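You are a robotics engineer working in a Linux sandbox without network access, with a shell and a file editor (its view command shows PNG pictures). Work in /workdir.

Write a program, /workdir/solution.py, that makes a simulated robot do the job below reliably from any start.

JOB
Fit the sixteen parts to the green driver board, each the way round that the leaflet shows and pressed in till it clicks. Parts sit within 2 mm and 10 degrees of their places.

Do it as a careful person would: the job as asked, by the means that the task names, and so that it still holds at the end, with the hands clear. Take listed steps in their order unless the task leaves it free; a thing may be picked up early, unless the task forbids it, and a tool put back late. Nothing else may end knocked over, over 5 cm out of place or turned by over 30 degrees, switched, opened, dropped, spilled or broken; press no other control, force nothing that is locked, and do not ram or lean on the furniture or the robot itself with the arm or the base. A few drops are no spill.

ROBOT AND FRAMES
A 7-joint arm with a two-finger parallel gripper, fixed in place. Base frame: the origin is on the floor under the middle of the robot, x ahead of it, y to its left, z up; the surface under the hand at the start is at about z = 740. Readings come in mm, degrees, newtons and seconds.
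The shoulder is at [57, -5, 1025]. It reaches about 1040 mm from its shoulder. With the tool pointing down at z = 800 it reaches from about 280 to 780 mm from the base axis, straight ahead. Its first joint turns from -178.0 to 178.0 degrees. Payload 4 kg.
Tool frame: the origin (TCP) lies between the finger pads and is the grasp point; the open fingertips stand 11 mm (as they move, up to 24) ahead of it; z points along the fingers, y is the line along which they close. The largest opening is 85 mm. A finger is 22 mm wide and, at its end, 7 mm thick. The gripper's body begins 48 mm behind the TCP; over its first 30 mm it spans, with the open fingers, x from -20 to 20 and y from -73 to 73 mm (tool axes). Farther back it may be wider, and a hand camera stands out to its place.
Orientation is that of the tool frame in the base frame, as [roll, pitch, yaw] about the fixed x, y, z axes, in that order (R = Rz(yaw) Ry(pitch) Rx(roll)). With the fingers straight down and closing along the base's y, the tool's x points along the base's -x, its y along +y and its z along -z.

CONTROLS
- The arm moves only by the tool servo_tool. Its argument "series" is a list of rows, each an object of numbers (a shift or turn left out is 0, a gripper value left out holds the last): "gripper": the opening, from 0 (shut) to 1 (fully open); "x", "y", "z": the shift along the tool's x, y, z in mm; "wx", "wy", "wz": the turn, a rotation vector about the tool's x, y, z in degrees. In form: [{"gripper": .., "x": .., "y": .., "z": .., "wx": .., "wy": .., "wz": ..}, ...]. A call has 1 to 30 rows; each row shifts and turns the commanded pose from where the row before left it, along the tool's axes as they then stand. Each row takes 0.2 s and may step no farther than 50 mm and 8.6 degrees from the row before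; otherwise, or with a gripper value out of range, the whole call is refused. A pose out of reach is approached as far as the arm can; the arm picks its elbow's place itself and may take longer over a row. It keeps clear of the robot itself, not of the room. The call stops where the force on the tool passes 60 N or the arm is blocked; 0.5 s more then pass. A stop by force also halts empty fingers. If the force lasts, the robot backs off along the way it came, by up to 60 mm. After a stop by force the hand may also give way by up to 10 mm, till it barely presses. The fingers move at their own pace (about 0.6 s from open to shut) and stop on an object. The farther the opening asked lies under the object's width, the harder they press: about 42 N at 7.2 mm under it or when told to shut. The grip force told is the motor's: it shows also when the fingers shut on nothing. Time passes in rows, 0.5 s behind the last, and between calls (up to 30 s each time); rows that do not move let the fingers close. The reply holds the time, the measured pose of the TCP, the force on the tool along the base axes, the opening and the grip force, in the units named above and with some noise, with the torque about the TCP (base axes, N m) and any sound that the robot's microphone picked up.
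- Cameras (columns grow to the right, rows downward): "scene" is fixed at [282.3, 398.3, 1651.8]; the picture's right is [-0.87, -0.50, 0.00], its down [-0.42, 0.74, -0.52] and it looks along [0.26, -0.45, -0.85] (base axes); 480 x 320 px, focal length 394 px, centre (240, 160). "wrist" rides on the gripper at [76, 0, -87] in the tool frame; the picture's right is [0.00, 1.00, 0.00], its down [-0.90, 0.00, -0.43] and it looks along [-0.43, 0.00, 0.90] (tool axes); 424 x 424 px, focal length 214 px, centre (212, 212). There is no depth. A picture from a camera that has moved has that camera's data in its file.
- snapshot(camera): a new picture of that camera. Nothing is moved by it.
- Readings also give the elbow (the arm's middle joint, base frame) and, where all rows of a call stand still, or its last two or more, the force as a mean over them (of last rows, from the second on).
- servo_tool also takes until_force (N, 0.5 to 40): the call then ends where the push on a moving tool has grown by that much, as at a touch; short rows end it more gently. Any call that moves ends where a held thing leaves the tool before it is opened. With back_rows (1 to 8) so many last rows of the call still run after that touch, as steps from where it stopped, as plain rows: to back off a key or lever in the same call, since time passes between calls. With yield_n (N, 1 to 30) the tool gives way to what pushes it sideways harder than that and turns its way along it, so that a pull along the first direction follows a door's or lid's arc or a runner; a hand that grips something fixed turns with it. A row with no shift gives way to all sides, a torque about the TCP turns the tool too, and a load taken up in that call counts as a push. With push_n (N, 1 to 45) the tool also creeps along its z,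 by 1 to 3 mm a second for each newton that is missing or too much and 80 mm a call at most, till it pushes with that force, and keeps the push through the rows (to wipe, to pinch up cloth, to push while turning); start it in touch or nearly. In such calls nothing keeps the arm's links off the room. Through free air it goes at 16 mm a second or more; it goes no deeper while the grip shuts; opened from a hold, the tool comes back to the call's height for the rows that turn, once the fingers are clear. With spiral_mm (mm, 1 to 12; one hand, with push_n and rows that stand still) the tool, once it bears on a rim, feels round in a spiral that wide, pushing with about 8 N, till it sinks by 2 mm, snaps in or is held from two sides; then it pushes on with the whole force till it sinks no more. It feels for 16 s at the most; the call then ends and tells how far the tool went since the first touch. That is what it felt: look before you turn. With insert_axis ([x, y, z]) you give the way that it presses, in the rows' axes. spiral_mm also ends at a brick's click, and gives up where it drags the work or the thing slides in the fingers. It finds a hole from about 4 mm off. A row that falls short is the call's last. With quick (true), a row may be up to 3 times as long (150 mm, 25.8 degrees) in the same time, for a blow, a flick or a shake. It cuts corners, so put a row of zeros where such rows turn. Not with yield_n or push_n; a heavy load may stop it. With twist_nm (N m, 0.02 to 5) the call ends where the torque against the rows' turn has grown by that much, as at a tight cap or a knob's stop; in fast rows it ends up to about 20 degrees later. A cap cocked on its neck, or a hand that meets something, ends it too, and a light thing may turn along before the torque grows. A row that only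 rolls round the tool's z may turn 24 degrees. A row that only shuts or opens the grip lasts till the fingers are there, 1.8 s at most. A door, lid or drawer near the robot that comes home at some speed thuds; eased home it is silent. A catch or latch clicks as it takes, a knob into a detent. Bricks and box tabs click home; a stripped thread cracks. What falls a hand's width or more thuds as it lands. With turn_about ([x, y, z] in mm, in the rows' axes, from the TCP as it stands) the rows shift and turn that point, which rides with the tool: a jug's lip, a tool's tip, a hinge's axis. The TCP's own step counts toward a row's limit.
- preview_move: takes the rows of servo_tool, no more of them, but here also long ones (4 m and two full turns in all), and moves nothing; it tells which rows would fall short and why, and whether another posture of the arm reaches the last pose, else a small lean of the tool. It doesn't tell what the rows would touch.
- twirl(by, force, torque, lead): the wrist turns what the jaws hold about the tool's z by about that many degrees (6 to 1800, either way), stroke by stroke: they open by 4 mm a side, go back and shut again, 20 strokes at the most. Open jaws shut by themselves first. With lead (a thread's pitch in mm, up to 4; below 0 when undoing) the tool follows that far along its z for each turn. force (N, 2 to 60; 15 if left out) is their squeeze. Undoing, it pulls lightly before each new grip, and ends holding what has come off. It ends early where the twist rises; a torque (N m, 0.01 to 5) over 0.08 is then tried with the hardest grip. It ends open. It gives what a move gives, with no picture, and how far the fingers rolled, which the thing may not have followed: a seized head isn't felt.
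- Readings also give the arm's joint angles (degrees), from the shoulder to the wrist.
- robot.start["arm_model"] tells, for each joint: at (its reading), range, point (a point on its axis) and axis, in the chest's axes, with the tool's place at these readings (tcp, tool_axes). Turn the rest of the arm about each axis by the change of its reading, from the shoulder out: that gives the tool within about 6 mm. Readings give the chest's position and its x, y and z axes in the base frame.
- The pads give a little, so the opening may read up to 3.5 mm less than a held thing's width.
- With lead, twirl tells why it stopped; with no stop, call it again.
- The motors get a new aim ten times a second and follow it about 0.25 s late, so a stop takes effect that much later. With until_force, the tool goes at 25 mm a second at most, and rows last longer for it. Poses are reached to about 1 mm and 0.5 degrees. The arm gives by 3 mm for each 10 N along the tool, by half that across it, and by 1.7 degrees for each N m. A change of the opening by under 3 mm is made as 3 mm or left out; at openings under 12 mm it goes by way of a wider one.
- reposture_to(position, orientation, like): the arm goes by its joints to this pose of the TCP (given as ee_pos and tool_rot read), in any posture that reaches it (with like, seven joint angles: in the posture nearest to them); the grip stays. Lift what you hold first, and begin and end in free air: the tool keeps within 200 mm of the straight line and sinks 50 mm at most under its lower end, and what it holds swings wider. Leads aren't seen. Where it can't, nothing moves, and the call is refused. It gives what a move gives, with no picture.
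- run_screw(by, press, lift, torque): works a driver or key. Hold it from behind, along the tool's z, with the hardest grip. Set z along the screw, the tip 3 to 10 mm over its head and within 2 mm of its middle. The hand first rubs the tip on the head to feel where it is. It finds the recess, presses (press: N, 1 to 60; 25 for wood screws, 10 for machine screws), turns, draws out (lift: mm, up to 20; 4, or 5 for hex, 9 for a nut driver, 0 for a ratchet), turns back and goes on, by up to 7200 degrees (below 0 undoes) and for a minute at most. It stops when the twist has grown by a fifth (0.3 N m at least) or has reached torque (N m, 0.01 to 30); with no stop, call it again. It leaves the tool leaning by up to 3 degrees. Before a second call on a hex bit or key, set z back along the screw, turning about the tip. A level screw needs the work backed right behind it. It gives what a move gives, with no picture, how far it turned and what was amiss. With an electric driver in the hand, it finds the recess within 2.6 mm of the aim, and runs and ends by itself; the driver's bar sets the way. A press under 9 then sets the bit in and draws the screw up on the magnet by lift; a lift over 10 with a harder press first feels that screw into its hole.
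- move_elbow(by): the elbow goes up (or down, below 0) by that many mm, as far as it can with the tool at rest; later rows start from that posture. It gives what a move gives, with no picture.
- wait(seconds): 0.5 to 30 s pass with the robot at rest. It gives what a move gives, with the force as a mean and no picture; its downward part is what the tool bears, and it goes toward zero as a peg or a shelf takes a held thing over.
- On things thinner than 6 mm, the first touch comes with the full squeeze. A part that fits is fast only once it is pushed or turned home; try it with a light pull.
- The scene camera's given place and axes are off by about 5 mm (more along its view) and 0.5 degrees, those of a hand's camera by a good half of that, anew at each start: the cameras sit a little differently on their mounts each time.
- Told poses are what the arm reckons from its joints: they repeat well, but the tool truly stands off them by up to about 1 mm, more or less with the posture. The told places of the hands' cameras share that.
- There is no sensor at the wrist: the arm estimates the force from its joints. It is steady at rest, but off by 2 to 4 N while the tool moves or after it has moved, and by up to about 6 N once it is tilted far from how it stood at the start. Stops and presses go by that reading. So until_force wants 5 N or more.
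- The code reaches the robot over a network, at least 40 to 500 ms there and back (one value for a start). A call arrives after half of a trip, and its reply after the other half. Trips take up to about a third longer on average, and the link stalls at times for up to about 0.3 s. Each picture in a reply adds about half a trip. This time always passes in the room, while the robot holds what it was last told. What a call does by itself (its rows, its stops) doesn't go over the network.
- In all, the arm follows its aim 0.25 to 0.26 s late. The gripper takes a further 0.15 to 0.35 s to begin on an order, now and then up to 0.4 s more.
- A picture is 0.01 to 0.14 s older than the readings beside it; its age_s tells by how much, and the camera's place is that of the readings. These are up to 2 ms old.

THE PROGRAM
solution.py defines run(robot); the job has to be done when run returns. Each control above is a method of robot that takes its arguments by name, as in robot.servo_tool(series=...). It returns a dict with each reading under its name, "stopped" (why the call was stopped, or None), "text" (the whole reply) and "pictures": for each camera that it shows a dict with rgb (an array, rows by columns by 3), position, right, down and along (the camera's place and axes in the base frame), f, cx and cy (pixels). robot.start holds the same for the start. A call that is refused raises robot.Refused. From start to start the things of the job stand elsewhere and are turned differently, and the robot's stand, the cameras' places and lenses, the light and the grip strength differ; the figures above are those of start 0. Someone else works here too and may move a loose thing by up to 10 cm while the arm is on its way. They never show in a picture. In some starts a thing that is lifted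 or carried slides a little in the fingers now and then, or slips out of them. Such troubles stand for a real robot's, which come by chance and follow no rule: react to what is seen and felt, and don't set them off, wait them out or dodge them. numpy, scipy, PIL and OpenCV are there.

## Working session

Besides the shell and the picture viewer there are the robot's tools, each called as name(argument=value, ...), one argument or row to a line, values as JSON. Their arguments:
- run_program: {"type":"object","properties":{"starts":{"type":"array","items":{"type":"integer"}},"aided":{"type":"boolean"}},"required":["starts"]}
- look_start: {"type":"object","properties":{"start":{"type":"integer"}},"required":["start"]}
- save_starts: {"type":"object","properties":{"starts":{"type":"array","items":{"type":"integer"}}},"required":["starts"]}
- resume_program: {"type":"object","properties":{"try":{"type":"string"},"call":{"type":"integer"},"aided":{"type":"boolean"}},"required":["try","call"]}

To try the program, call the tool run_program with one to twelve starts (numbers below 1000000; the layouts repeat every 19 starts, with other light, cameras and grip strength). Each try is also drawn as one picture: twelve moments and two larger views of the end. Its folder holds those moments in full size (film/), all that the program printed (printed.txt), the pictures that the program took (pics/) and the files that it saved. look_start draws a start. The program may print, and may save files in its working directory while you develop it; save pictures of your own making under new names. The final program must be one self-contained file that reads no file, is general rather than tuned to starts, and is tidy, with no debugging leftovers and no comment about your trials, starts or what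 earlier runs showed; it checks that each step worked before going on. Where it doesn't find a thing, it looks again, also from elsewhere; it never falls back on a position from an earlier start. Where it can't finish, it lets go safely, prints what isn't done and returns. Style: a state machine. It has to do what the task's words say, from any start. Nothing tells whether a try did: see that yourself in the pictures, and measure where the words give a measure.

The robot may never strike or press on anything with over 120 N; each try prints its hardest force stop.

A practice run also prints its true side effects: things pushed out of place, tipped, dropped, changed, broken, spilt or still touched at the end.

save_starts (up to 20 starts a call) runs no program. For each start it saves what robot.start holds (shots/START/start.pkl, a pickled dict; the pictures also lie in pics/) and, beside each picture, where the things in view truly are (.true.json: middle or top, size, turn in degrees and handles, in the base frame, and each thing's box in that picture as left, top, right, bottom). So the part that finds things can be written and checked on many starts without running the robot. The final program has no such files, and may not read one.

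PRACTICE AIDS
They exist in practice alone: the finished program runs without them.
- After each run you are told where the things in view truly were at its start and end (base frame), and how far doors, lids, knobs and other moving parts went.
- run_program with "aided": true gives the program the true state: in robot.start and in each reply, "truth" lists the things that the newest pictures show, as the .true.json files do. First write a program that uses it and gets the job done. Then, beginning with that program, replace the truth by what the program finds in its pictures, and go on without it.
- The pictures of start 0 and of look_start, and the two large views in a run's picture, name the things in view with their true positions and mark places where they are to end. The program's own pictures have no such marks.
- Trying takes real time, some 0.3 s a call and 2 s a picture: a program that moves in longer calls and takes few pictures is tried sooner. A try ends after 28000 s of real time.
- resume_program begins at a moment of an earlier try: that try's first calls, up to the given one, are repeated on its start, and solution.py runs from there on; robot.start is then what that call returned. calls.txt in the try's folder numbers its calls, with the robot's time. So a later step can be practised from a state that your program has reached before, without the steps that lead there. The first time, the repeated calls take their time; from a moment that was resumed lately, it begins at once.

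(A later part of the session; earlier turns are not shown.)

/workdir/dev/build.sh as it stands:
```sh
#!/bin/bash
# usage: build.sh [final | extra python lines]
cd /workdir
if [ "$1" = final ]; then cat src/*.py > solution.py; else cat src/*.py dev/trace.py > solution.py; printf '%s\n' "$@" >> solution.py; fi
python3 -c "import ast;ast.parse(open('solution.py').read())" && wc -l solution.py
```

resume_program(
  try="040_start126",
  call=135,
  aided=true,
)

```text
start 126: the program ran to its end; ended at 253 s after 17 calls; force stops 0; side effects: db controller is still touched; picture: runs/042_start126/film.png
truly, at the start (base frame, mm): driver board middle [523.0, -54.0, 761.0], turned 68.0 degrees; controller module middle [779.0, 160.0, 759.0], turned 47.0 degrees; pulse timer chip middle [813.0, 307.0, 751.0], turned -170.0 degrees; power module middle [766.0, -127.0, 759.0], turned -150.0 degrees; capacitor middle [541.0, -332.0, 757.0], turned -113.0 degrees; motor driver middle [747.0, 3.0, 759.0], turned -174.0 degrees; terminal plug middle [798.0, 258.0, 759.0], turned 101.0 degrees; motor driver middle [719.0, 208.0, 765.0], turned 108.0 degrees; terminal plug middle [619.0, 222.0, 765.0], turned -28.0 degrees; motor driver middle [584.0, 264.0, 765.0], turned 43.0 degrees; terminal plug middle [480.0, 166.0, 750.0], turned 9.0 degrees; motor driver middle [512.0, 276.0, 759.0], turned -49.0 degrees; terminal plug middle [587.0, 155.0, 765.0], turned 18.0 degrees; relay middle [710.0, -169.0, 765.0], turned 61.0 degrees; red fuse middle [538.0, -262.0, 751.0], turned -11.0 degrees; relay middle [603.0, -244.0, 771.0], turned 65.0 degrees
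truly, at the end (base frame, mm): driver board middle [523.0, -54.0, 761.0], turned 68.0 degrees; controller module middle [451.0, -115.0, 775.0], turned 69.0 degrees; pulse timer chip middle [813.0, 307.0, 751.0], turned -170.0 degrees; power module middle [766.0, -127.0, 759.0], turned -150.0 degrees; capacitor middle [541.0, -332.0, 757.0], turned -113.0 degrees; motor driver middle [747.0, 3.0, 759.0], turned -174.0 degrees; terminal plug middle [798.0, 258.0, 759.0], turned 101.0 degrees; motor driver middle [719.0, 208.0, 765.0], turned 108.0 degrees; terminal plug middle [619.0, 222.0, 765.0], turned -28.0 degrees; motor driver middle [584.0, 264.0, 765.0], turned 43.0 degrees; motor driver middle [512.0, 276.0, 759.0], turned -49.0 degrees; terminal plug middle [587.0, 155.0, 765.0], turned 18.0 degrees; relay middle [710.0, -169.0, 765.0], turned 61.0 degrees; red fuse middle [538.0, -262.0, 751.0], turned -11.0 degrees; relay middle [603.0, -244.0, 771.0], turned 65.0 degrees; yellow fuse middle [793.0, -362.0, 751.0], turned 175.0 degrees
[{'name': 'controller module', 'centre': [451.0, -115.0, 773.0], 'size': [46.0, 19.0, 14.0], 'yaw': 69.0, 'tilt': 0, 'foot_top_z': [766.0, 781.0]}]
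touch True [ 0.  -0.1 -3.6]
gap 21.9 [-0.2, 0.0, -1.9]
0 795.2 [-0.7, 2.5, -2.1] 21.6 None
1 795.3 [0.4, 0.3, -6.1] 21.6 None
2 795.3 [0.3, 0.1, -6.6] 21.6 None
3 795.3 [0.4, -0.7, -10.0] 21.6 None
4 796.8 [0.6, -0.6, -11.2] 21.6 None
5 797.8 [0.2, -0.2, -12.5] 21.6 None
6 798.6 [0.2, -0.4, -11.4] 18.3 None
7 799.3 [0.1, 0.0, -11.9] 18.3 None
[None, None]
```

```bash
cd /workdir; dev/build.sh final; cmp solution.py bak/040/solution.py && echo same; sed -n 1,45p solution.py; grep -n -i -E "trial|truth|debug|open\(['\"]|pickle|imwrite|earlier run|start [0-9]|TODO" solution.py; grep -n "print(" solution.py
```

```text
2504 solution.py
same
"""Fits the sixteen parts to the driver board, in the leaflet's order and each the way round that it shows.

Everything is found with the wrist camera, by fitting shape models to its pictures. The job is a state machine (class Job):

    survey -> choose -> inspect -> pick -> weigh -> carry -> align -> insert -> release -> verify -> choose ...
    ... choose -> review -> leave -> report

seek looks for a part that is not where it was, stage and drag bring a part into a pose in which it can be gripped,
press pushes home a part that has not clicked yet, and put_aside, lost, unblock, resurvey and recover deal with trouble.
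Lengths are in mm, angles in degrees and forces in newtons.
"""

import collections
import contextlib
import functools
import itertools
import math
import re

import cv2
import numpy as np
from scipy import ndimage, optimize, spatial
from scipy.spatial.transform import Rotation

cv2.setNumThreads(1)


# --------------------------------------------------------------------------- geometry

X, Y, Z = np.eye(3)


def turn(vector):
    """Rotation matrix of a rotation vector in degrees."""
    return cv2.Rodrigues(np.radians(np.asarray(vector, float)))[0]


def turn_of(matrix):
    """Rotation vector, in degrees, of a rotation matrix."""
    return Rotation.from_matrix(matrix).as_rotvec(degrees=True)


def unit(vector):
    return vector / np.linalg.norm(vector)

2263:        print(f"The {self.socket.kind} has left the fingers.")
2446:            print(f"The {self.socket.kind} is as deep as it goes, but no click was heard.")
2492:        print("Not fitted: " + ", ".join(left) + "." if left else "All sixteen parts are fitted.")
2503:            print(f"The step {state.__name__} was broken off: {trouble}")
```

run_program(
  starts=[127,128,129,130,132,135,137,139],
)

```text
start 127: the program ran to its end; ended at 1869 s after 1064 calls; force stops 0; side effects: none; picture: runs/043_start127/film.png
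truly, at the start (base frame, mm): driver board middle [579.0, -82.0, 760.0], turned -16.0 degrees; controller module middle [771.0, 114.0, 756.0], turned 62.0 degrees; pulse timer chip middle [668.0, 307.0, 756.0], turned -62.0 degrees; power module middle [762.0, -30.0, 759.0], turned 33.0 degrees; capacitor middle [642.0, -405.0, 755.0], turned 157.0 degrees; motor driver middle [707.0, 109.0, 759.0], turned -51.0 degrees; terminal plug middle [746.0, 282.0, 765.0], turned -115.0 degrees; motor driver middle [526.0, 52.0, 759.0], turned 178.0 degrees; terminal plug middle [606.0, 333.0, 750.0], turned 88.0 degrees; motor driver middle [510.0, 287.0, 759.0], turned -77.0 degrees; terminal plug middle [603.0, 312.0, 755.0], turned 172.0 degrees; motor driver middle [551.0, 350.0, 747.0], turned 56.0 degrees; terminal plug middle [581.0, 225.0, 765.0], turned -19.0 degrees; relay middle [794.0, -255.0, 765.0], turned -54.0 degrees; red fuse middle [598.0, -385.0, 751.0], turned 113.0 degrees; relay middle [708.0, -303.0, 771.0], turned 112.0 degrees
truly, at the end (base frame, mm): driver board middle [580.0, -82.0, 760.0], turned -16.0 degrees; controller module middle [511.0, -18.0, 772.0], turned -15.0 degrees; pulse timer chip middle [567.0, -33.0, 771.0], turned -16.0 degrees; power module middle [622.0, -49.0, 777.0], turned -16.0 degrees; capacitor middle [672.0, -60.0, 782.0], turned -20.0 degrees; motor driver middle [529.0, -78.0, 775.0], turned -15.0 degrees; terminal plug middle [555.0, -133.0, 775.0], turned -16.0 degrees; motor driver middle [490.0, -68.0, 775.0], turned -16.0 degrees; terminal plug middle [594.0, -143.0, 775.0], turned -16.0 degrees; motor driver middle [567.0, -89.0, 776.0], turned -16.0 degrees; terminal plug middle [517.0, -122.0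, 775.0], turned -15.0 degrees; motor driver middle [606.0, -100.0, 776.0], turned -16.0 degrees; terminal plug middle [478.0, -111.0, 774.0], turned -16.0 degrees; relay middle [642.0, -156.0, 782.0], turned 164.0 degrees; red fuse middle [646.0, -86.0, 776.0], turned 164.0 degrees; relay middle [651.0, -121.0, 782.0], turned -16.0 degrees
All sixteen parts are fitted.

start 128: the program ran to its end; ended at 2129 s after 1246 calls; force stops 0; side effects: none; picture: runs/043_start128/film.png
truly, at the start (base frame, mm): driver board middle [579.0, 99.0, 759.0], turned -169.0 degrees; controller module middle [781.0, 151.0, 756.0], turned -169.0 degrees; pulse timer chip middle [814.0, 430.0, 760.0], turned -47.0 degrees; power module middle [770.0, 29.0, 759.0], turned 4.0 degrees; capacitor middle [787.0, -199.0, 763.0], turned 75.0 degrees; motor driver middle [690.0, 258.0, 756.0], turned -116.0 degrees; terminal plug middle [660.0, 283.0, 765.0], turned -167.0 degrees; motor driver middle [728.0, 494.0, 747.0], turned -109.0 degrees; terminal plug middle [573.0, 420.0, 759.0], turned -128.0 degrees; motor driver middle [540.0, 301.0, 750.0], turned 171.0 degrees; terminal plug middle [657.0, 316.0, 765.0], turned 97.0 degrees; motor driver middle [594.0, 292.0, 765.0], turned -122.0 degrees; terminal plug middle [612.0, 338.0, 765.0], turned -15.0 degrees; relay middle [824.0, 102.0, 765.0], turned 84.0 degrees; red fuse middle [707.0, -166.0, 757.0], turned -89.0 degrees; relay middle [666.0, -52.0, 771.0], turned 105.0 degrees
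truly, at the end (base frame, mm): driver board middle [580.0, 99.0, 759.0], turned -169.0 degrees; controller module middle [670.0, 73.0, 774.0], turned -169.0 degrees; pulse timer chip middle [614.0, 62.0, 771.0], turned -169.0 degrees; power module middle [557.0, 50.0, 775.0], turned -169.0 degrees; capacitor middle [506.0, 38.0, 779.0], turned -170.0 degrees; motor driver middle [626.0, 119.0, 776.0], turned -169.0 degrees; terminal plug middle [657.0, 171.0, 776.0], turned -169.0 degrees; motor driver middle [548.0, 103.0, 775.0], turned -169.0 degrees; terminal plug middle [539.0, 147.0, 774.0], turned -169.0 degrees; motor driver middle [587.0, 111.0, 776.0], turned -168.0 degrees; terminal plug middle [617.0, 163.0, 776.0], turned -168.0 degrees; motor driver middle [666.0, 127.0, 777.0], turned -169.0 degrees; terminal plug middle [578.0, 155.0, 775.0], turned -168.0 degrees; relay middle [491.0, 137.0, 779.0], turned 12.0 degrees; red fuse middle [517.0, 73.0, 773.0], turned 11.0 degrees; relay middle [497.0, 102.0, 780.0], turned -169.0 degrees
The plug has left the fingers.
The plug has left the fingers.
All sixteen parts are fitted.

start 129: the program ran to its end; ended at 2016 s after 1255 calls; force stops 0; side effects: none; picture: runs/043_start129/film.png
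truly, at the start (base frame, mm): driver board middle [585.0, -22.0, 759.0], turned -178.0 degrees; controller module middle [737.0, 121.0, 761.0], turned 157.0 degrees; pulse timer chip middle [831.0, 294.0, 757.0], turned -170.0 degrees; power module middle [779.0, -9.0, 759.0], turned -4.0 degrees; capacitor middle [707.0, -265.0, 763.0], turned 40.0 degrees; motor driver middle [761.0, 60.0, 759.0], turned -139.0 degrees; terminal plug middle [710.0, 273.0, 765.0], turned -157.0 degrees; motor driver middle [912.0, 222.0, 747.0], turned -97.0 degrees; terminal plug middle [631.0, 343.0, 750.0], turned -90.0 degrees; motor driver middle [673.0, 316.0, 759.0], turned -174.0 degrees; terminal plug middle [678.0, 166.0, 765.0], turned 16.0 degrees; motor driver middle [614.0, 280.0, 765.0], turned 110.0 degrees; terminal plug middle [539.0, 214.0, 750.0], turned 80.0 degrees; relay middle [792.0, -126.0, 765.0], turned 63.0 degrees; red fuse middle [690.0, -355.0, 757.0], turned 169.0 degrees; relay middle [617.0, -134.0, 765.0], turned -39.0 degrees
truly, at the end (base frame, mm): driver board middle [588.0, -23.0, 759.0], turned -178.0 degrees; controller module middle [673.0, -63.0, 775.0], turned -178.0 degrees; pulse timer chip middle [616.0, -66.0, 771.0], turned -177.0 degrees; power module middle [558.0, -68.0, 775.0], turned -177.0 degrees; capacitor middle [506.0, -72.0, 779.0], turned -176.0 degrees; motor driver middle [677.0, -9.0, 777.0], turned -178.0 degrees; terminal plug middle [595.0, 32.0, 775.0], turned -178.0 degrees; motor driver middle [557.0, -14.0, 775.0], turned -178.0 degrees; terminal plug middle [555.0, 31.0, 774.0], turned -178.0 degrees; motor driver middle [597.0, -12.0, 776.0], turned -178.0 degrees; terminal plug middle [675.0,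 36.0, 776.0], turned -178.0 degrees; motor driver middle [637.0, -11.0, 776.0], turned -178.0 degrees; terminal plug middle [635.0, 34.0, 776.0], turned -177.0 degrees; relay middle [506.0, 28.0, 780.0], turned 3.0 degrees; red fuse middle [522.0, -40.0, 773.0], turned 2.0 degrees; relay middle [507.0, -8.0, 780.0], turned 2.0 degrees
The capacitor has left the fingers.
The plug has left the fingers.
The plug has left the fingers.
All sixteen parts are fitted.

start 130: the program ran to its end; ended at 1650 s after 1022 calls; force stops 0; side effects: none; picture: runs/043_start130/film.png
truly, at the start (base frame, mm): driver board middle [525.0, 12.0, 759.0], turned 150.0 degrees; controller module middle [711.0, 122.0, 756.0], turned 29.0 degrees; pulse timer chip middle [708.0, 269.0, 760.0], turned 11.0 degrees; power module middle [769.0, -129.0, 762.0], turned 28.0 degrees; capacitor middle [627.0, -164.0, 763.0], turned -155.0 degrees; motor driver middle [793.0, -82.0, 759.0], turned -104.0 degrees; terminal plug middle [647.0, 236.0, 765.0], turned -73.0 degrees; motor driver middle [640.0, 333.0, 765.0], turned 38.0 degrees; terminal plug middle [624.0, 383.0, 750.0], turned -57.0 degrees; motor driver middle [474.0, 288.0, 747.0], turned -173.0 degrees; terminal plug middle [601.0, 406.0, 746.0], turned 152.0 degrees; motor driver middle [531.0, 316.0, 759.0], turned -145.0 degrees; terminal plug middle [554.0, 214.0, 765.0], turned 121.0 degrees; relay middle [722.0, -71.0, 765.0], turned 43.0 degrees; red fuse middle [614.0, -318.0, 754.0], turned -122.0 degrees; relay middle [547.0, -279.0, 765.0], turned 66.0 degrees
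truly, at the end (base frame, mm): driver board middle [525.0, 13.0, 759.0], turned 150.0 degrees; controller module middle [575.0, -67.0, 775.0], turned 150.0 degrees; pulse timer chip middle [526.0, -39.0, 771.0], turned 150.0 degrees; power module middle [476.0, -10.0, 774.0], turned 150.0 degrees; capacitor middle [429.0, 14.0, 778.0], turned 154.0 degrees; motor driver middle [573.0, -4.0, 777.0], turned 150.0 degrees; terminal plug middle [596.0, 35.0, 777.0], turned 150.0 degrees; motor driver middle [504.0, 36.0, 775.0], turned 150.0 degrees; terminal plug middle [561.0, 55.0, 776.0], turned 150.0 degrees; motor driver middle [608.0, -23.0, 778.0], turned 150.0 degrees; terminal plug middle [526.0, 75.0, 775.0], turned 150.0 degrees; motor driver middle [539.0, 16.0, 776.0], turned 150.0 degrees; terminal plug middle [631.0, 15.0, 778.0], turned 150.0 degrees; relay middle [464.0, 68.0, 780.0], turned 150.0 degrees; red fuse middle [461.0, 33.0, 773.0], turned 150.0 degrees; relay middle [482.0, 99.0, 780.0], turned -30.0 degrees
All sixteen parts are fitted.

start 132: the program ran to its end; ended at 2184 s after 1256 calls; force stops 0; side effects: none; picture: runs/043_start132/film.png
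truly, at the start (base frame, mm): driver board middle [505.0, 141.0, 759.0], turned -176.0 degrees; controller module middle [753.0, 216.0, 756.0], turned 164.0 degrees; pulse timer chip middle [521.0, 321.0, 754.0], turned 10.0 degrees; power module middle [782.0, -12.0, 762.0], turned -47.0 degrees; capacitor middle [789.0, -117.0, 757.0], turned -144.0 degrees; motor driver middle [697.0, 101.0, 759.0], turned -49.0 degrees; terminal plug middle [577.0, 259.0, 759.0], turned -17.0 degrees; motor driver middle [786.0, 499.0, 759.0], turned -22.0 degrees; terminal plug middle [581.0, 474.0, 765.0], turned -111.0 degrees; motor driver middle [609.0, 419.0, 765.0], turned 47.0 degrees; motor driver middle [515.0, 367.0, 759.0], turned 40.0 degrees; terminal plug middle [507.0, 435.0, 759.0], turned -140.0 degrees; relay middle [713.0, 279.0, 765.0], turned -60.0 degrees; red fuse middle [644.0, -41.0, 757.0], turned 99.0 degrees; relay middle [726.0, -67.0, 771.0], turned 72.0 degrees; yellow fuse middle [795.0, -172.0, 751.0], turned 116.0 degrees
truly, at the end (base frame, mm): driver board middle [506.0, 140.0, 759.0], turned -176.0 degrees; controller module middle [591.0, 101.0, 777.0], turned -177.0 degrees; pulse timer chip middle [534.0, 98.0, 771.0], turned -176.0 degrees; power module middle [475.0, 94.0, 773.0], turned -176.0 degrees; capacitor middle [423.0, 88.0, 775.0], turned -175.0 degrees; motor driver middle [593.0, 156.0, 780.0], turned -176.0 degrees; terminal plug middle [591.0, 200.0, 779.0], turned -176.0 degrees; motor driver middle [474.0, 148.0, 773.0], turned -176.0 degrees; terminal plug middle [511.0, 195.0, 775.0], turned -176.0 degrees; motor driver middle [514.0, 150.0, 776.0], turned -176.0 degrees; terminal plug middle [471.0, 193.0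, 772.0], turned -176.0 degrees; motor driver middle [554.0, 153.0, 778.0], turned -177.0 degrees; terminal plug middle [551.0, 198.0, 777.0], turned -177.0 degrees; relay middle [423.0, 153.0, 776.0], turned 4.0 degrees; red fuse middle [440.0, 121.0, 770.0], turned 4.0 degrees; relay middle [421.0, 188.0, 776.0], turned 4.0 degrees
All sixteen parts are fitted.

start 135: the program ran to its end; ended at 7660 s after 5493 calls; force stops 0; side effects: none; picture: runs/043_start135/film.png
truly, at the start (base frame, mm): driver board middle [504.0, -23.0, 760.0], turned 117.0 degrees; controller module middle [717.0, 104.0, 756.0], turned -38.0 degrees; pulse timer chip middle [676.0, 277.0, 760.0], turned 147.0 degrees; power module middle [679.0, -36.0, 759.0], turned 145.0 degrees; capacitor middle [494.0, -315.0, 749.0], turned -105.0 degrees; motor driver middle [785.0, 104.0, 759.0], turned -50.0 degrees; terminal plug middle [799.0, 210.0, 759.0], turned 130.0 degrees; motor driver middle [782.0, 250.0, 759.0], turned -174.0 degrees; terminal plug middle [582.0, 273.0, 765.0], turned 33.0 degrees; motor driver middle [621.0, 265.0, 765.0], turned -74.0 degrees; terminal plug middle [604.0, 345.0, 746.0], turned 7.0 degrees; motor driver middle [517.0, 206.0, 759.0], turned -123.0 degrees; terminal plug middle [518.0, 248.0, 757.0], turned 28.0 degrees; relay middle [715.0, 50.0, 765.0], turned -103.0 degrees; red fuse middle [568.0, -331.0, 754.0], turned 50.0 degrees; relay middle [730.0, -256.0, 771.0], turned -76.0 degrees
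truly, at the end (base frame, mm): driver board middle [502.0, -26.0, 760.0], turned 117.0 degrees; controller module middle [500.0, -120.0, 772.0], turned 118.0 degrees; pulse timer chip middle [474.0, -69.0, 769.0], turned 117.0 degrees; power module middle [447.0, -18.0, 772.0], turned 117.0 degrees; capacitor middle [494.0, -315.0, 749.0], turned -105.0 degrees; motor driver middle [532.0, -66.0, 778.0], turned 117.0 degrees; terminal plug middle [554.0, -10.0, 780.0], turned 117.0 degrees; motor driver middle [496.0, 5.0, 776.0], turned 117.0 degrees; terminal plug middle [572.0, -46.0, 780.0], turned 117.0 degrees; motor driver middle [514.0, -30.0, 777.0], turned 117.0 degrees; terminal plug middle [536.0, 26.0, 779.0], turned 117.0 degrees; motor driver middle [550.0, -102.0, 779.0], turned 117.0 degrees; terminal plug middle [590.0, -81.0, 781.0], turned 118.0 degrees; relay middle [512.0, 69.0, 783.0], turned 117.0 degrees; red fuse middle [568.0, -331.0, 754.0], turned 50.0 degrees; relay middle [730.0, -256.0, 771.0], turned -76.0 degrees
Not fitted: capacitor, yellow fuse, red fuse, relay.

start 137: the program ran to its end; ended at 1860 s after 1160 calls; force stops 0; side effects: none; picture: runs/043_start137/film.png
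truly, at the start (base frame, mm): driver board middle [539.0, -31.0, 759.0], turned 9.0 degrees; controller module middle [776.0, 132.0, 759.0], turned -130.0 degrees; pulse timer chip middle [781.0, 272.0, 754.0], turned -72.0 degrees; power module middle [785.0, -82.0, 759.0], turned 15.0 degrees; capacitor middle [712.0, -307.0, 763.0], turned -96.0 degrees; motor driver middle [767.0, 11.0, 759.0], turned 7.0 degrees; terminal plug middle [717.0, 226.0, 765.0], turned -134.0 degrees; motor driver middle [556.0, 114.0, 762.0], turned 0.0 degrees; terminal plug middle [480.0, 233.0, 750.0], turned 42.0 degrees; motor driver middle [572.0, 329.0, 750.0], turned -59.0 degrees; terminal plug middle [608.0, 362.0, 750.0], turned -170.0 degrees; motor driver middle [473.0, 157.0, 750.0], turned -74.0 degrees; terminal plug middle [525.0, 274.0, 755.0], turned -96.0 degrees; relay middle [742.0, -161.0, 765.0], turned 37.0 degrees; red fuse middle [602.0, -223.0, 757.0], turned -5.0 degrees; relay middle [528.0, -309.0, 765.0], turned 50.0 degrees
truly, at the end (base frame, mm): driver board middle [541.0, -32.0, 759.0], turned 9.0 degrees; controller module middle [452.0, -2.0, 772.0], turned 9.0 degrees; pulse timer chip middle [508.0, 8.0, 770.0], turned 9.0 degrees; power module middle [565.0, 17.0, 776.0], turned 9.0 degrees; capacitor middle [616.0, 28.0, 781.0], turned 15.0 degrees; motor driver middle [532.0, -43.0, 776.0], turned 9.0 degrees; terminal plug middle [540.0, -87.0, 775.0], turned 9.0 degrees; motor driver middle [454.0, -56.0, 774.0], turned 10.0 degrees; terminal plug middle [461.0, -101.0, 774.0], turned 10.0 degrees; motor driver middle [572.0, -37.0, 776.0], turned 9.0 degrees; terminal plug middle [579.0, -81.0, 776.0], turned 9.0 degrees;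 motor driver middle [493.0, -50.0, 775.0], turned 10.0 degrees; terminal plug middle [500.0, -94.0, 774.0], turned 9.0 degrees; relay middle [623.0, -37.0, 783.0], turned 9.0 degrees; red fuse middle [604.0, -7.0, 775.0], turned -171.0 degrees; relay middle [628.0, -72.0, 783.0], turned -171.0 degrees
The plug has left the fingers.
The plug has left the fingers.
All sixteen parts are fitted.

start 139: the program ran to its end; ended at 1603 s after 1023 calls; force stops 0; side effects: none; picture: runs/043_start139/film.png
truly, at the start (base frame, mm): driver board middle [566.0, 57.0, 760.0], turned 20.0 degrees; controller module middle [771.0, 145.0, 756.0], turned 154.0 degrees; pulse timer chip middle [664.0, 399.0, 745.0], turned 131.0 degrees; power module middle [756.0, 33.0, 759.0], turned 34.0 degrees; capacitor middle [617.0, -91.0, 757.0], turned 85.0 degrees; motor driver middle [842.0, 204.0, 747.0], turned -165.0 degrees; terminal plug middle [661.0, 258.0, 765.0], turned 86.0 degrees; motor driver middle [790.0, 250.0, 759.0], turned -80.0 degrees; terminal plug middle [631.0, 277.0, 765.0], turned 154.0 degrees; motor driver middle [510.0, 200.0, 759.0], turned 86.0 degrees; terminal plug middle [579.0, 351.0, 759.0], turned 76.0 degrees; motor driver middle [532.0, 313.0, 762.0], turned 102.0 degrees; terminal plug middle [521.0, 258.0, 759.0], turned -163.0 degrees; relay middle [676.0, -128.0, 765.0], turned -58.0 degrees; red fuse middle [514.0, -147.0, 751.0], turned 26.0 degrees; relay middle [528.0, -226.0, 765.0], turned -124.0 degrees
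truly, at the end (base frame, mm): driver board middle [567.0, 56.0, 760.0], turned 20.0 degrees; controller module middle [474.0, 69.0, 771.0], turned 20.0 degrees; pulse timer chip middle [528.0, 89.0, 770.0], turned 20.0 degrees; power module middle [582.0, 109.0, 776.0], turned 19.0 degrees; capacitor middle [630.0, 128.0, 781.0], turned 18.0 degrees; motor driver middle [598.0, 57.0, 777.0], turned 22.0 degrees; terminal plug middle [501.0, -26.0, 774.0], turned 20.0 degrees; motor driver middle [561.0, 43.0, 776.0], turned 20.0 degrees; terminal plug middle [576.0, 1.0, 775.0], turned 20.0 degrees; motor driver middle [486.0, 16.0, 775.0], turned 20.0 degrees; terminal plug middle [614.0, 15.0, 776.0], turned 20.0 degrees; motor driver middle [523.0, 30.0, 775.0], turned 20.0 degrees; terminal plug middle [539.0, -13.0, 775.0], turned 20.0 degrees; relay middle [648.0, 67.0, 783.0], turned 20.0 degrees; red fuse middle [624.0, 92.0, 776.0], turned -160.0 degrees; relay middle [661.0, 33.0, 783.0], turned 20.0 degrees
All sixteen parts are fitted.
```

```bash
cd /workdir && cmp solution.py bak/040/solution.py && echo same && ls && cat dev/off.py && cat dev/last.py && ls -d */ tries/043* 2>/dev/null | head -40
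```

```text
same
bak
dev
dump.py
pics
runs
shots
solution.py
src
start0
exec(open('dev/lib.py').read())
class Off:
    "an untraced run: job rebuilt from its first views"
    def __init__(s,run):
        s.d='/workdir/runs/'+run;ns=sorted(int(f.split('/')[-1].split('_')[0]) for f in glob.glob(s.d+'/pics/*_wrist.json'))[1:]
        P={n:np.array(json.load(open(f'{s.d}/pics/{n:03d}_wrist.json'))['position']) for n in ns[:80]}
        last=[n for n,m in zip(ns[:79],ns[1:80]) if not(m==n+1 and np.linalg.norm(P[n]-P[m])<4)]
        class R: start={'tool_rot':[180,0,180],'ee_pos':[400,350,800],'finger_gap':85}
        s.job=job=Job(R);s.mount=Pose();s.ns=ns
        views=[s.V(n) for n in last[:12]];near=[s.V(n) for n in last[12:17]]
        c=s.d+'/off.pkl'
        if os.path.exists(c): board,mount,tray,leaflet=[Pose(*p) for p in pickle.load(open(c,'rb'))]
        else:
            board,tray=spot_board(views),find_tray(views);leaflet=find_leaflet(views,tray)
            board=fit_board(near,board,(None,),{})[0]
            board,mount,mis=fit_board(near+views,board,BOARD_STEPS,{},calibrate=True);tray=find_tray(views)
            pickle.dump([pk(p) for p in (board,mount,tray,leaflet)],open(c,'wb'))
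        for v in views+near: v.remount(mount)
        s.mount=job.arm.mount=mount;job.board=board;job.ground=Ground(views,tray,leaflet);s.views=views+near
    def V(s,n,gap=84.6):
        j=json.load(open(f'{s.d}/pics/{n:03d}_wrist.json'));j['rgb']=cv2.imread(f'{s.d}/pics/{n:03d}_wrist.png')[...,::-1].copy();v=View(j,gap,s.mount);v.n=n;return v
import sys,glob,re,cv2,numpy as np
# last.py out.png run... : the last four wrist pictures of each run
rows=[]
for r in sys.argv[2:]:
    fs=sorted(glob.glob(f'runs/{r}/pics/*_wrist.png'),key=lambda f:int(re.search(r'(\d+)_wrist',f)[1]))
    ims=[];
    for f in fs[::-1]:
        im=cv2.imread(f)
        if not ims or np.abs(im.astype(int)-ims[-1]).mean()>12: ims.append(im.astype(int))
        if len(ims)==4:break
    rows.append(np.hstack(ims).astype('u1'))
cv2.imwrite(sys.argv[1],np.vstack(rows))
bak/
dev/
pics/
runs/
shots/
src/
start0/
```

```bash
cd /workdir; ls src; wc -l src/*
```

```text
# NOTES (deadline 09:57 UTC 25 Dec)
Leaflet order: 2: controller+timer chip; 3: capacitor+power module; 4: 4 motor drivers; 5: 4 plugs; 6: 2 relays, yellow fuse, red fuse.
Leaflet top view (board x right, y up; text edge is top): top row: controller (USB to -x), chip (dot to -x), power (blue trimmer to +x), capacitor (stripe to +x).
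Drivers: white trimmer to -y (heatsink +y). Plugs: wire holes to -y. Relays/fuses long side along x, look symmetric. red fuse left, yellow right.
Table z=740, blue tray top 749, pink foam top 755. dev/ holds helpers; solution.py is built by cat.
Rows are relative to last COMMANDED pose (errors ~0.3mm don't accumulate). Picture's camera data is a better pose reading than ee_pos (settled). No lens distortion, pixel centre conv: u=f*x/z+cx with pixel centres at +.5. Mount error ~2mm/0.2deg constant, per-view err ~0.1mm.
runs/005_start0/log.pkl: board + part close-ups start 0 (dev/t4.py BA -> dev/ba0.pkl, h=[-1.92,.08,1.56,.08,.03,-.16] in cam axes)
Gripper (tool frame, Robotiq 2F85): pads z -14..24 (closed) x+-11, 7 thick; finger back to 14 thick from z<17, x+-7; knuckles y to gap/2+20 at z=-18, 66 at z=-72, x+-20; body r37.5 z<-105; box x-55..-37,y+-18,z-122..-85; camera housing x66..98,z-117..-85; vision module x37..81,y+-45,z-168..-145. Max tilt cam-below ~45, cam-above ~60.
gripper value->gap: .06:5.9 .12:10.1 .2:16.8 .3:26.1 .45:37.8 .6:50.7 .8:67.9. runs/006_start0/log.pkl: side views of parts
## Design
src/*.py are concatenated to solution.py; dev/lib.py execs them (run as python3 dev/x.py from /workdir; don't override PYTHONPATH). dev/models.py+dev/params.json = parametric part models, dev/dims.py fits dims.
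Board frame (x right,y up as leaflet, z=0 socket tops=773 on tray; PCB top -7; foot -24; base 250x160, PCB 216x140): sockets ctrl(-81,44) chip(-25,44) power(33,44) cap(85,46) fuse(67,14) fuseY(95,14) drv x=-89,-49,-9,31 y=-10; plug same x,y=-54; relay (81,-18),(81,-54). half sizes: ctrl 21.74x11.07 mid5.65; chip 20.4x11.1 mid5.65; power 21.8x12.43 mid6.94; cap 7x3.5; fuse 10.22x3.72; drv 9.9x12.93 mid4.45; plug 9.83x6.81; relay 13.73x7.32 mid1.95; rim1.25 chamfer1.15, clearance ~0.5. pins 6mm long.
Parts lie in any pose (side, upside down, leaning on tray/foam edges), up to x=912. Board any yaw, may overhang tray. Truth lists max 16 things (yellow fuse missing).
Plan: model-based photometric fit (Patch), class map for global search, regrasp with tilted tool (45/45) for lying parts; cap & fuses can't stand (foam has 3 holders).
IK posture() in src/g_arm.py matches robot to 2deg; reposture_to(like=) works (20deg/s, settles). Servo line lags ~2-3mm at reply when arm is stretched. Keep prints SHORT in runs (tool output echoes them); write logs to files. ~3 min real per 75 pictures.
Tray 700x300 with 2 pink pads fixed; glare can whiten parts. Dataset runs (dev/e5.py, load(dir) in dev/lib.py): runs/007_*, 008_*, 009_*.
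027 ran WITHOUT trace (pure src). A full run takes ~75 min real (4 parallel), ~2300 s sim. Relay/fuse print is on both sides (symmetric, verified).
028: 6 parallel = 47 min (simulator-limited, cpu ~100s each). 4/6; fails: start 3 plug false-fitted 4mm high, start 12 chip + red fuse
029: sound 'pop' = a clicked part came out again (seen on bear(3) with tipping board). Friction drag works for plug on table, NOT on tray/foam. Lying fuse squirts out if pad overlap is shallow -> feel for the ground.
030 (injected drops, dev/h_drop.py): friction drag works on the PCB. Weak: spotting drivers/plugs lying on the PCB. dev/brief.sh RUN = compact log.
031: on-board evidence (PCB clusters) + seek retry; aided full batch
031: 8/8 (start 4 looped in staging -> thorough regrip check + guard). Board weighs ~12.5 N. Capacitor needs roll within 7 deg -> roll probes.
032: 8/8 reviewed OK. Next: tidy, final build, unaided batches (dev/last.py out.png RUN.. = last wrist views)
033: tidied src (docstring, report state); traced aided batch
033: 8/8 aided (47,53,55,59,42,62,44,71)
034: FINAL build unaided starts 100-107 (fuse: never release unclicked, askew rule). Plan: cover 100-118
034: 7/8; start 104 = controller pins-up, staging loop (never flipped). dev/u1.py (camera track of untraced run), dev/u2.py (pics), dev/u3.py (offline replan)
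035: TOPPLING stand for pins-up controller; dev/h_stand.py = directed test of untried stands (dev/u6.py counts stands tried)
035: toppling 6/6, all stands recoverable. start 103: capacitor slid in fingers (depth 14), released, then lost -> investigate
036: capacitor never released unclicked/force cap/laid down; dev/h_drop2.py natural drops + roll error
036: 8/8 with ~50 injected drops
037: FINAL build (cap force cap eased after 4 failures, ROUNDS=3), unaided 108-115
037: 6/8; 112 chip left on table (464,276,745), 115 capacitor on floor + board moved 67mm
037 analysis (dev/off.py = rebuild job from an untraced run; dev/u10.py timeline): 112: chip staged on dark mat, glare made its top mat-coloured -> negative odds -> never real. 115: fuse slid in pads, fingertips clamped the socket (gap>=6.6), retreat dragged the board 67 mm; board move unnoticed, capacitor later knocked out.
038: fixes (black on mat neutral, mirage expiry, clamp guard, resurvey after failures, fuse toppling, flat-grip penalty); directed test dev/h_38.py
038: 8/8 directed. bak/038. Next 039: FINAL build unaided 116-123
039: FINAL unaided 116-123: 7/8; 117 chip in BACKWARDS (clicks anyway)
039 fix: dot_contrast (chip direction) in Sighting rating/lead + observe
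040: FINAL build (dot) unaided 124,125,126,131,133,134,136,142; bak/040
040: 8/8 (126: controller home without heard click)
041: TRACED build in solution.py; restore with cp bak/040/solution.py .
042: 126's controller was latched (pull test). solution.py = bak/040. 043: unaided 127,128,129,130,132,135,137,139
a_head.py
b_shape.py
c_things.py
d_fit.py
e_board.py
f_ground.py
g_parts.py
h_arm.py
i_grasp.py
j_job.py
   105 src/a_head.py
   129 src/b_shape.py
    97 src/c_things.py
   202 src/d_fit.py
   191 src/e_board.py
   123 src/f_ground.py
   424 src/g_parts.py
   312 src/h_arm.py
   291 src/i_grasp.py
   630 src/j_job.py
  2504 total
```

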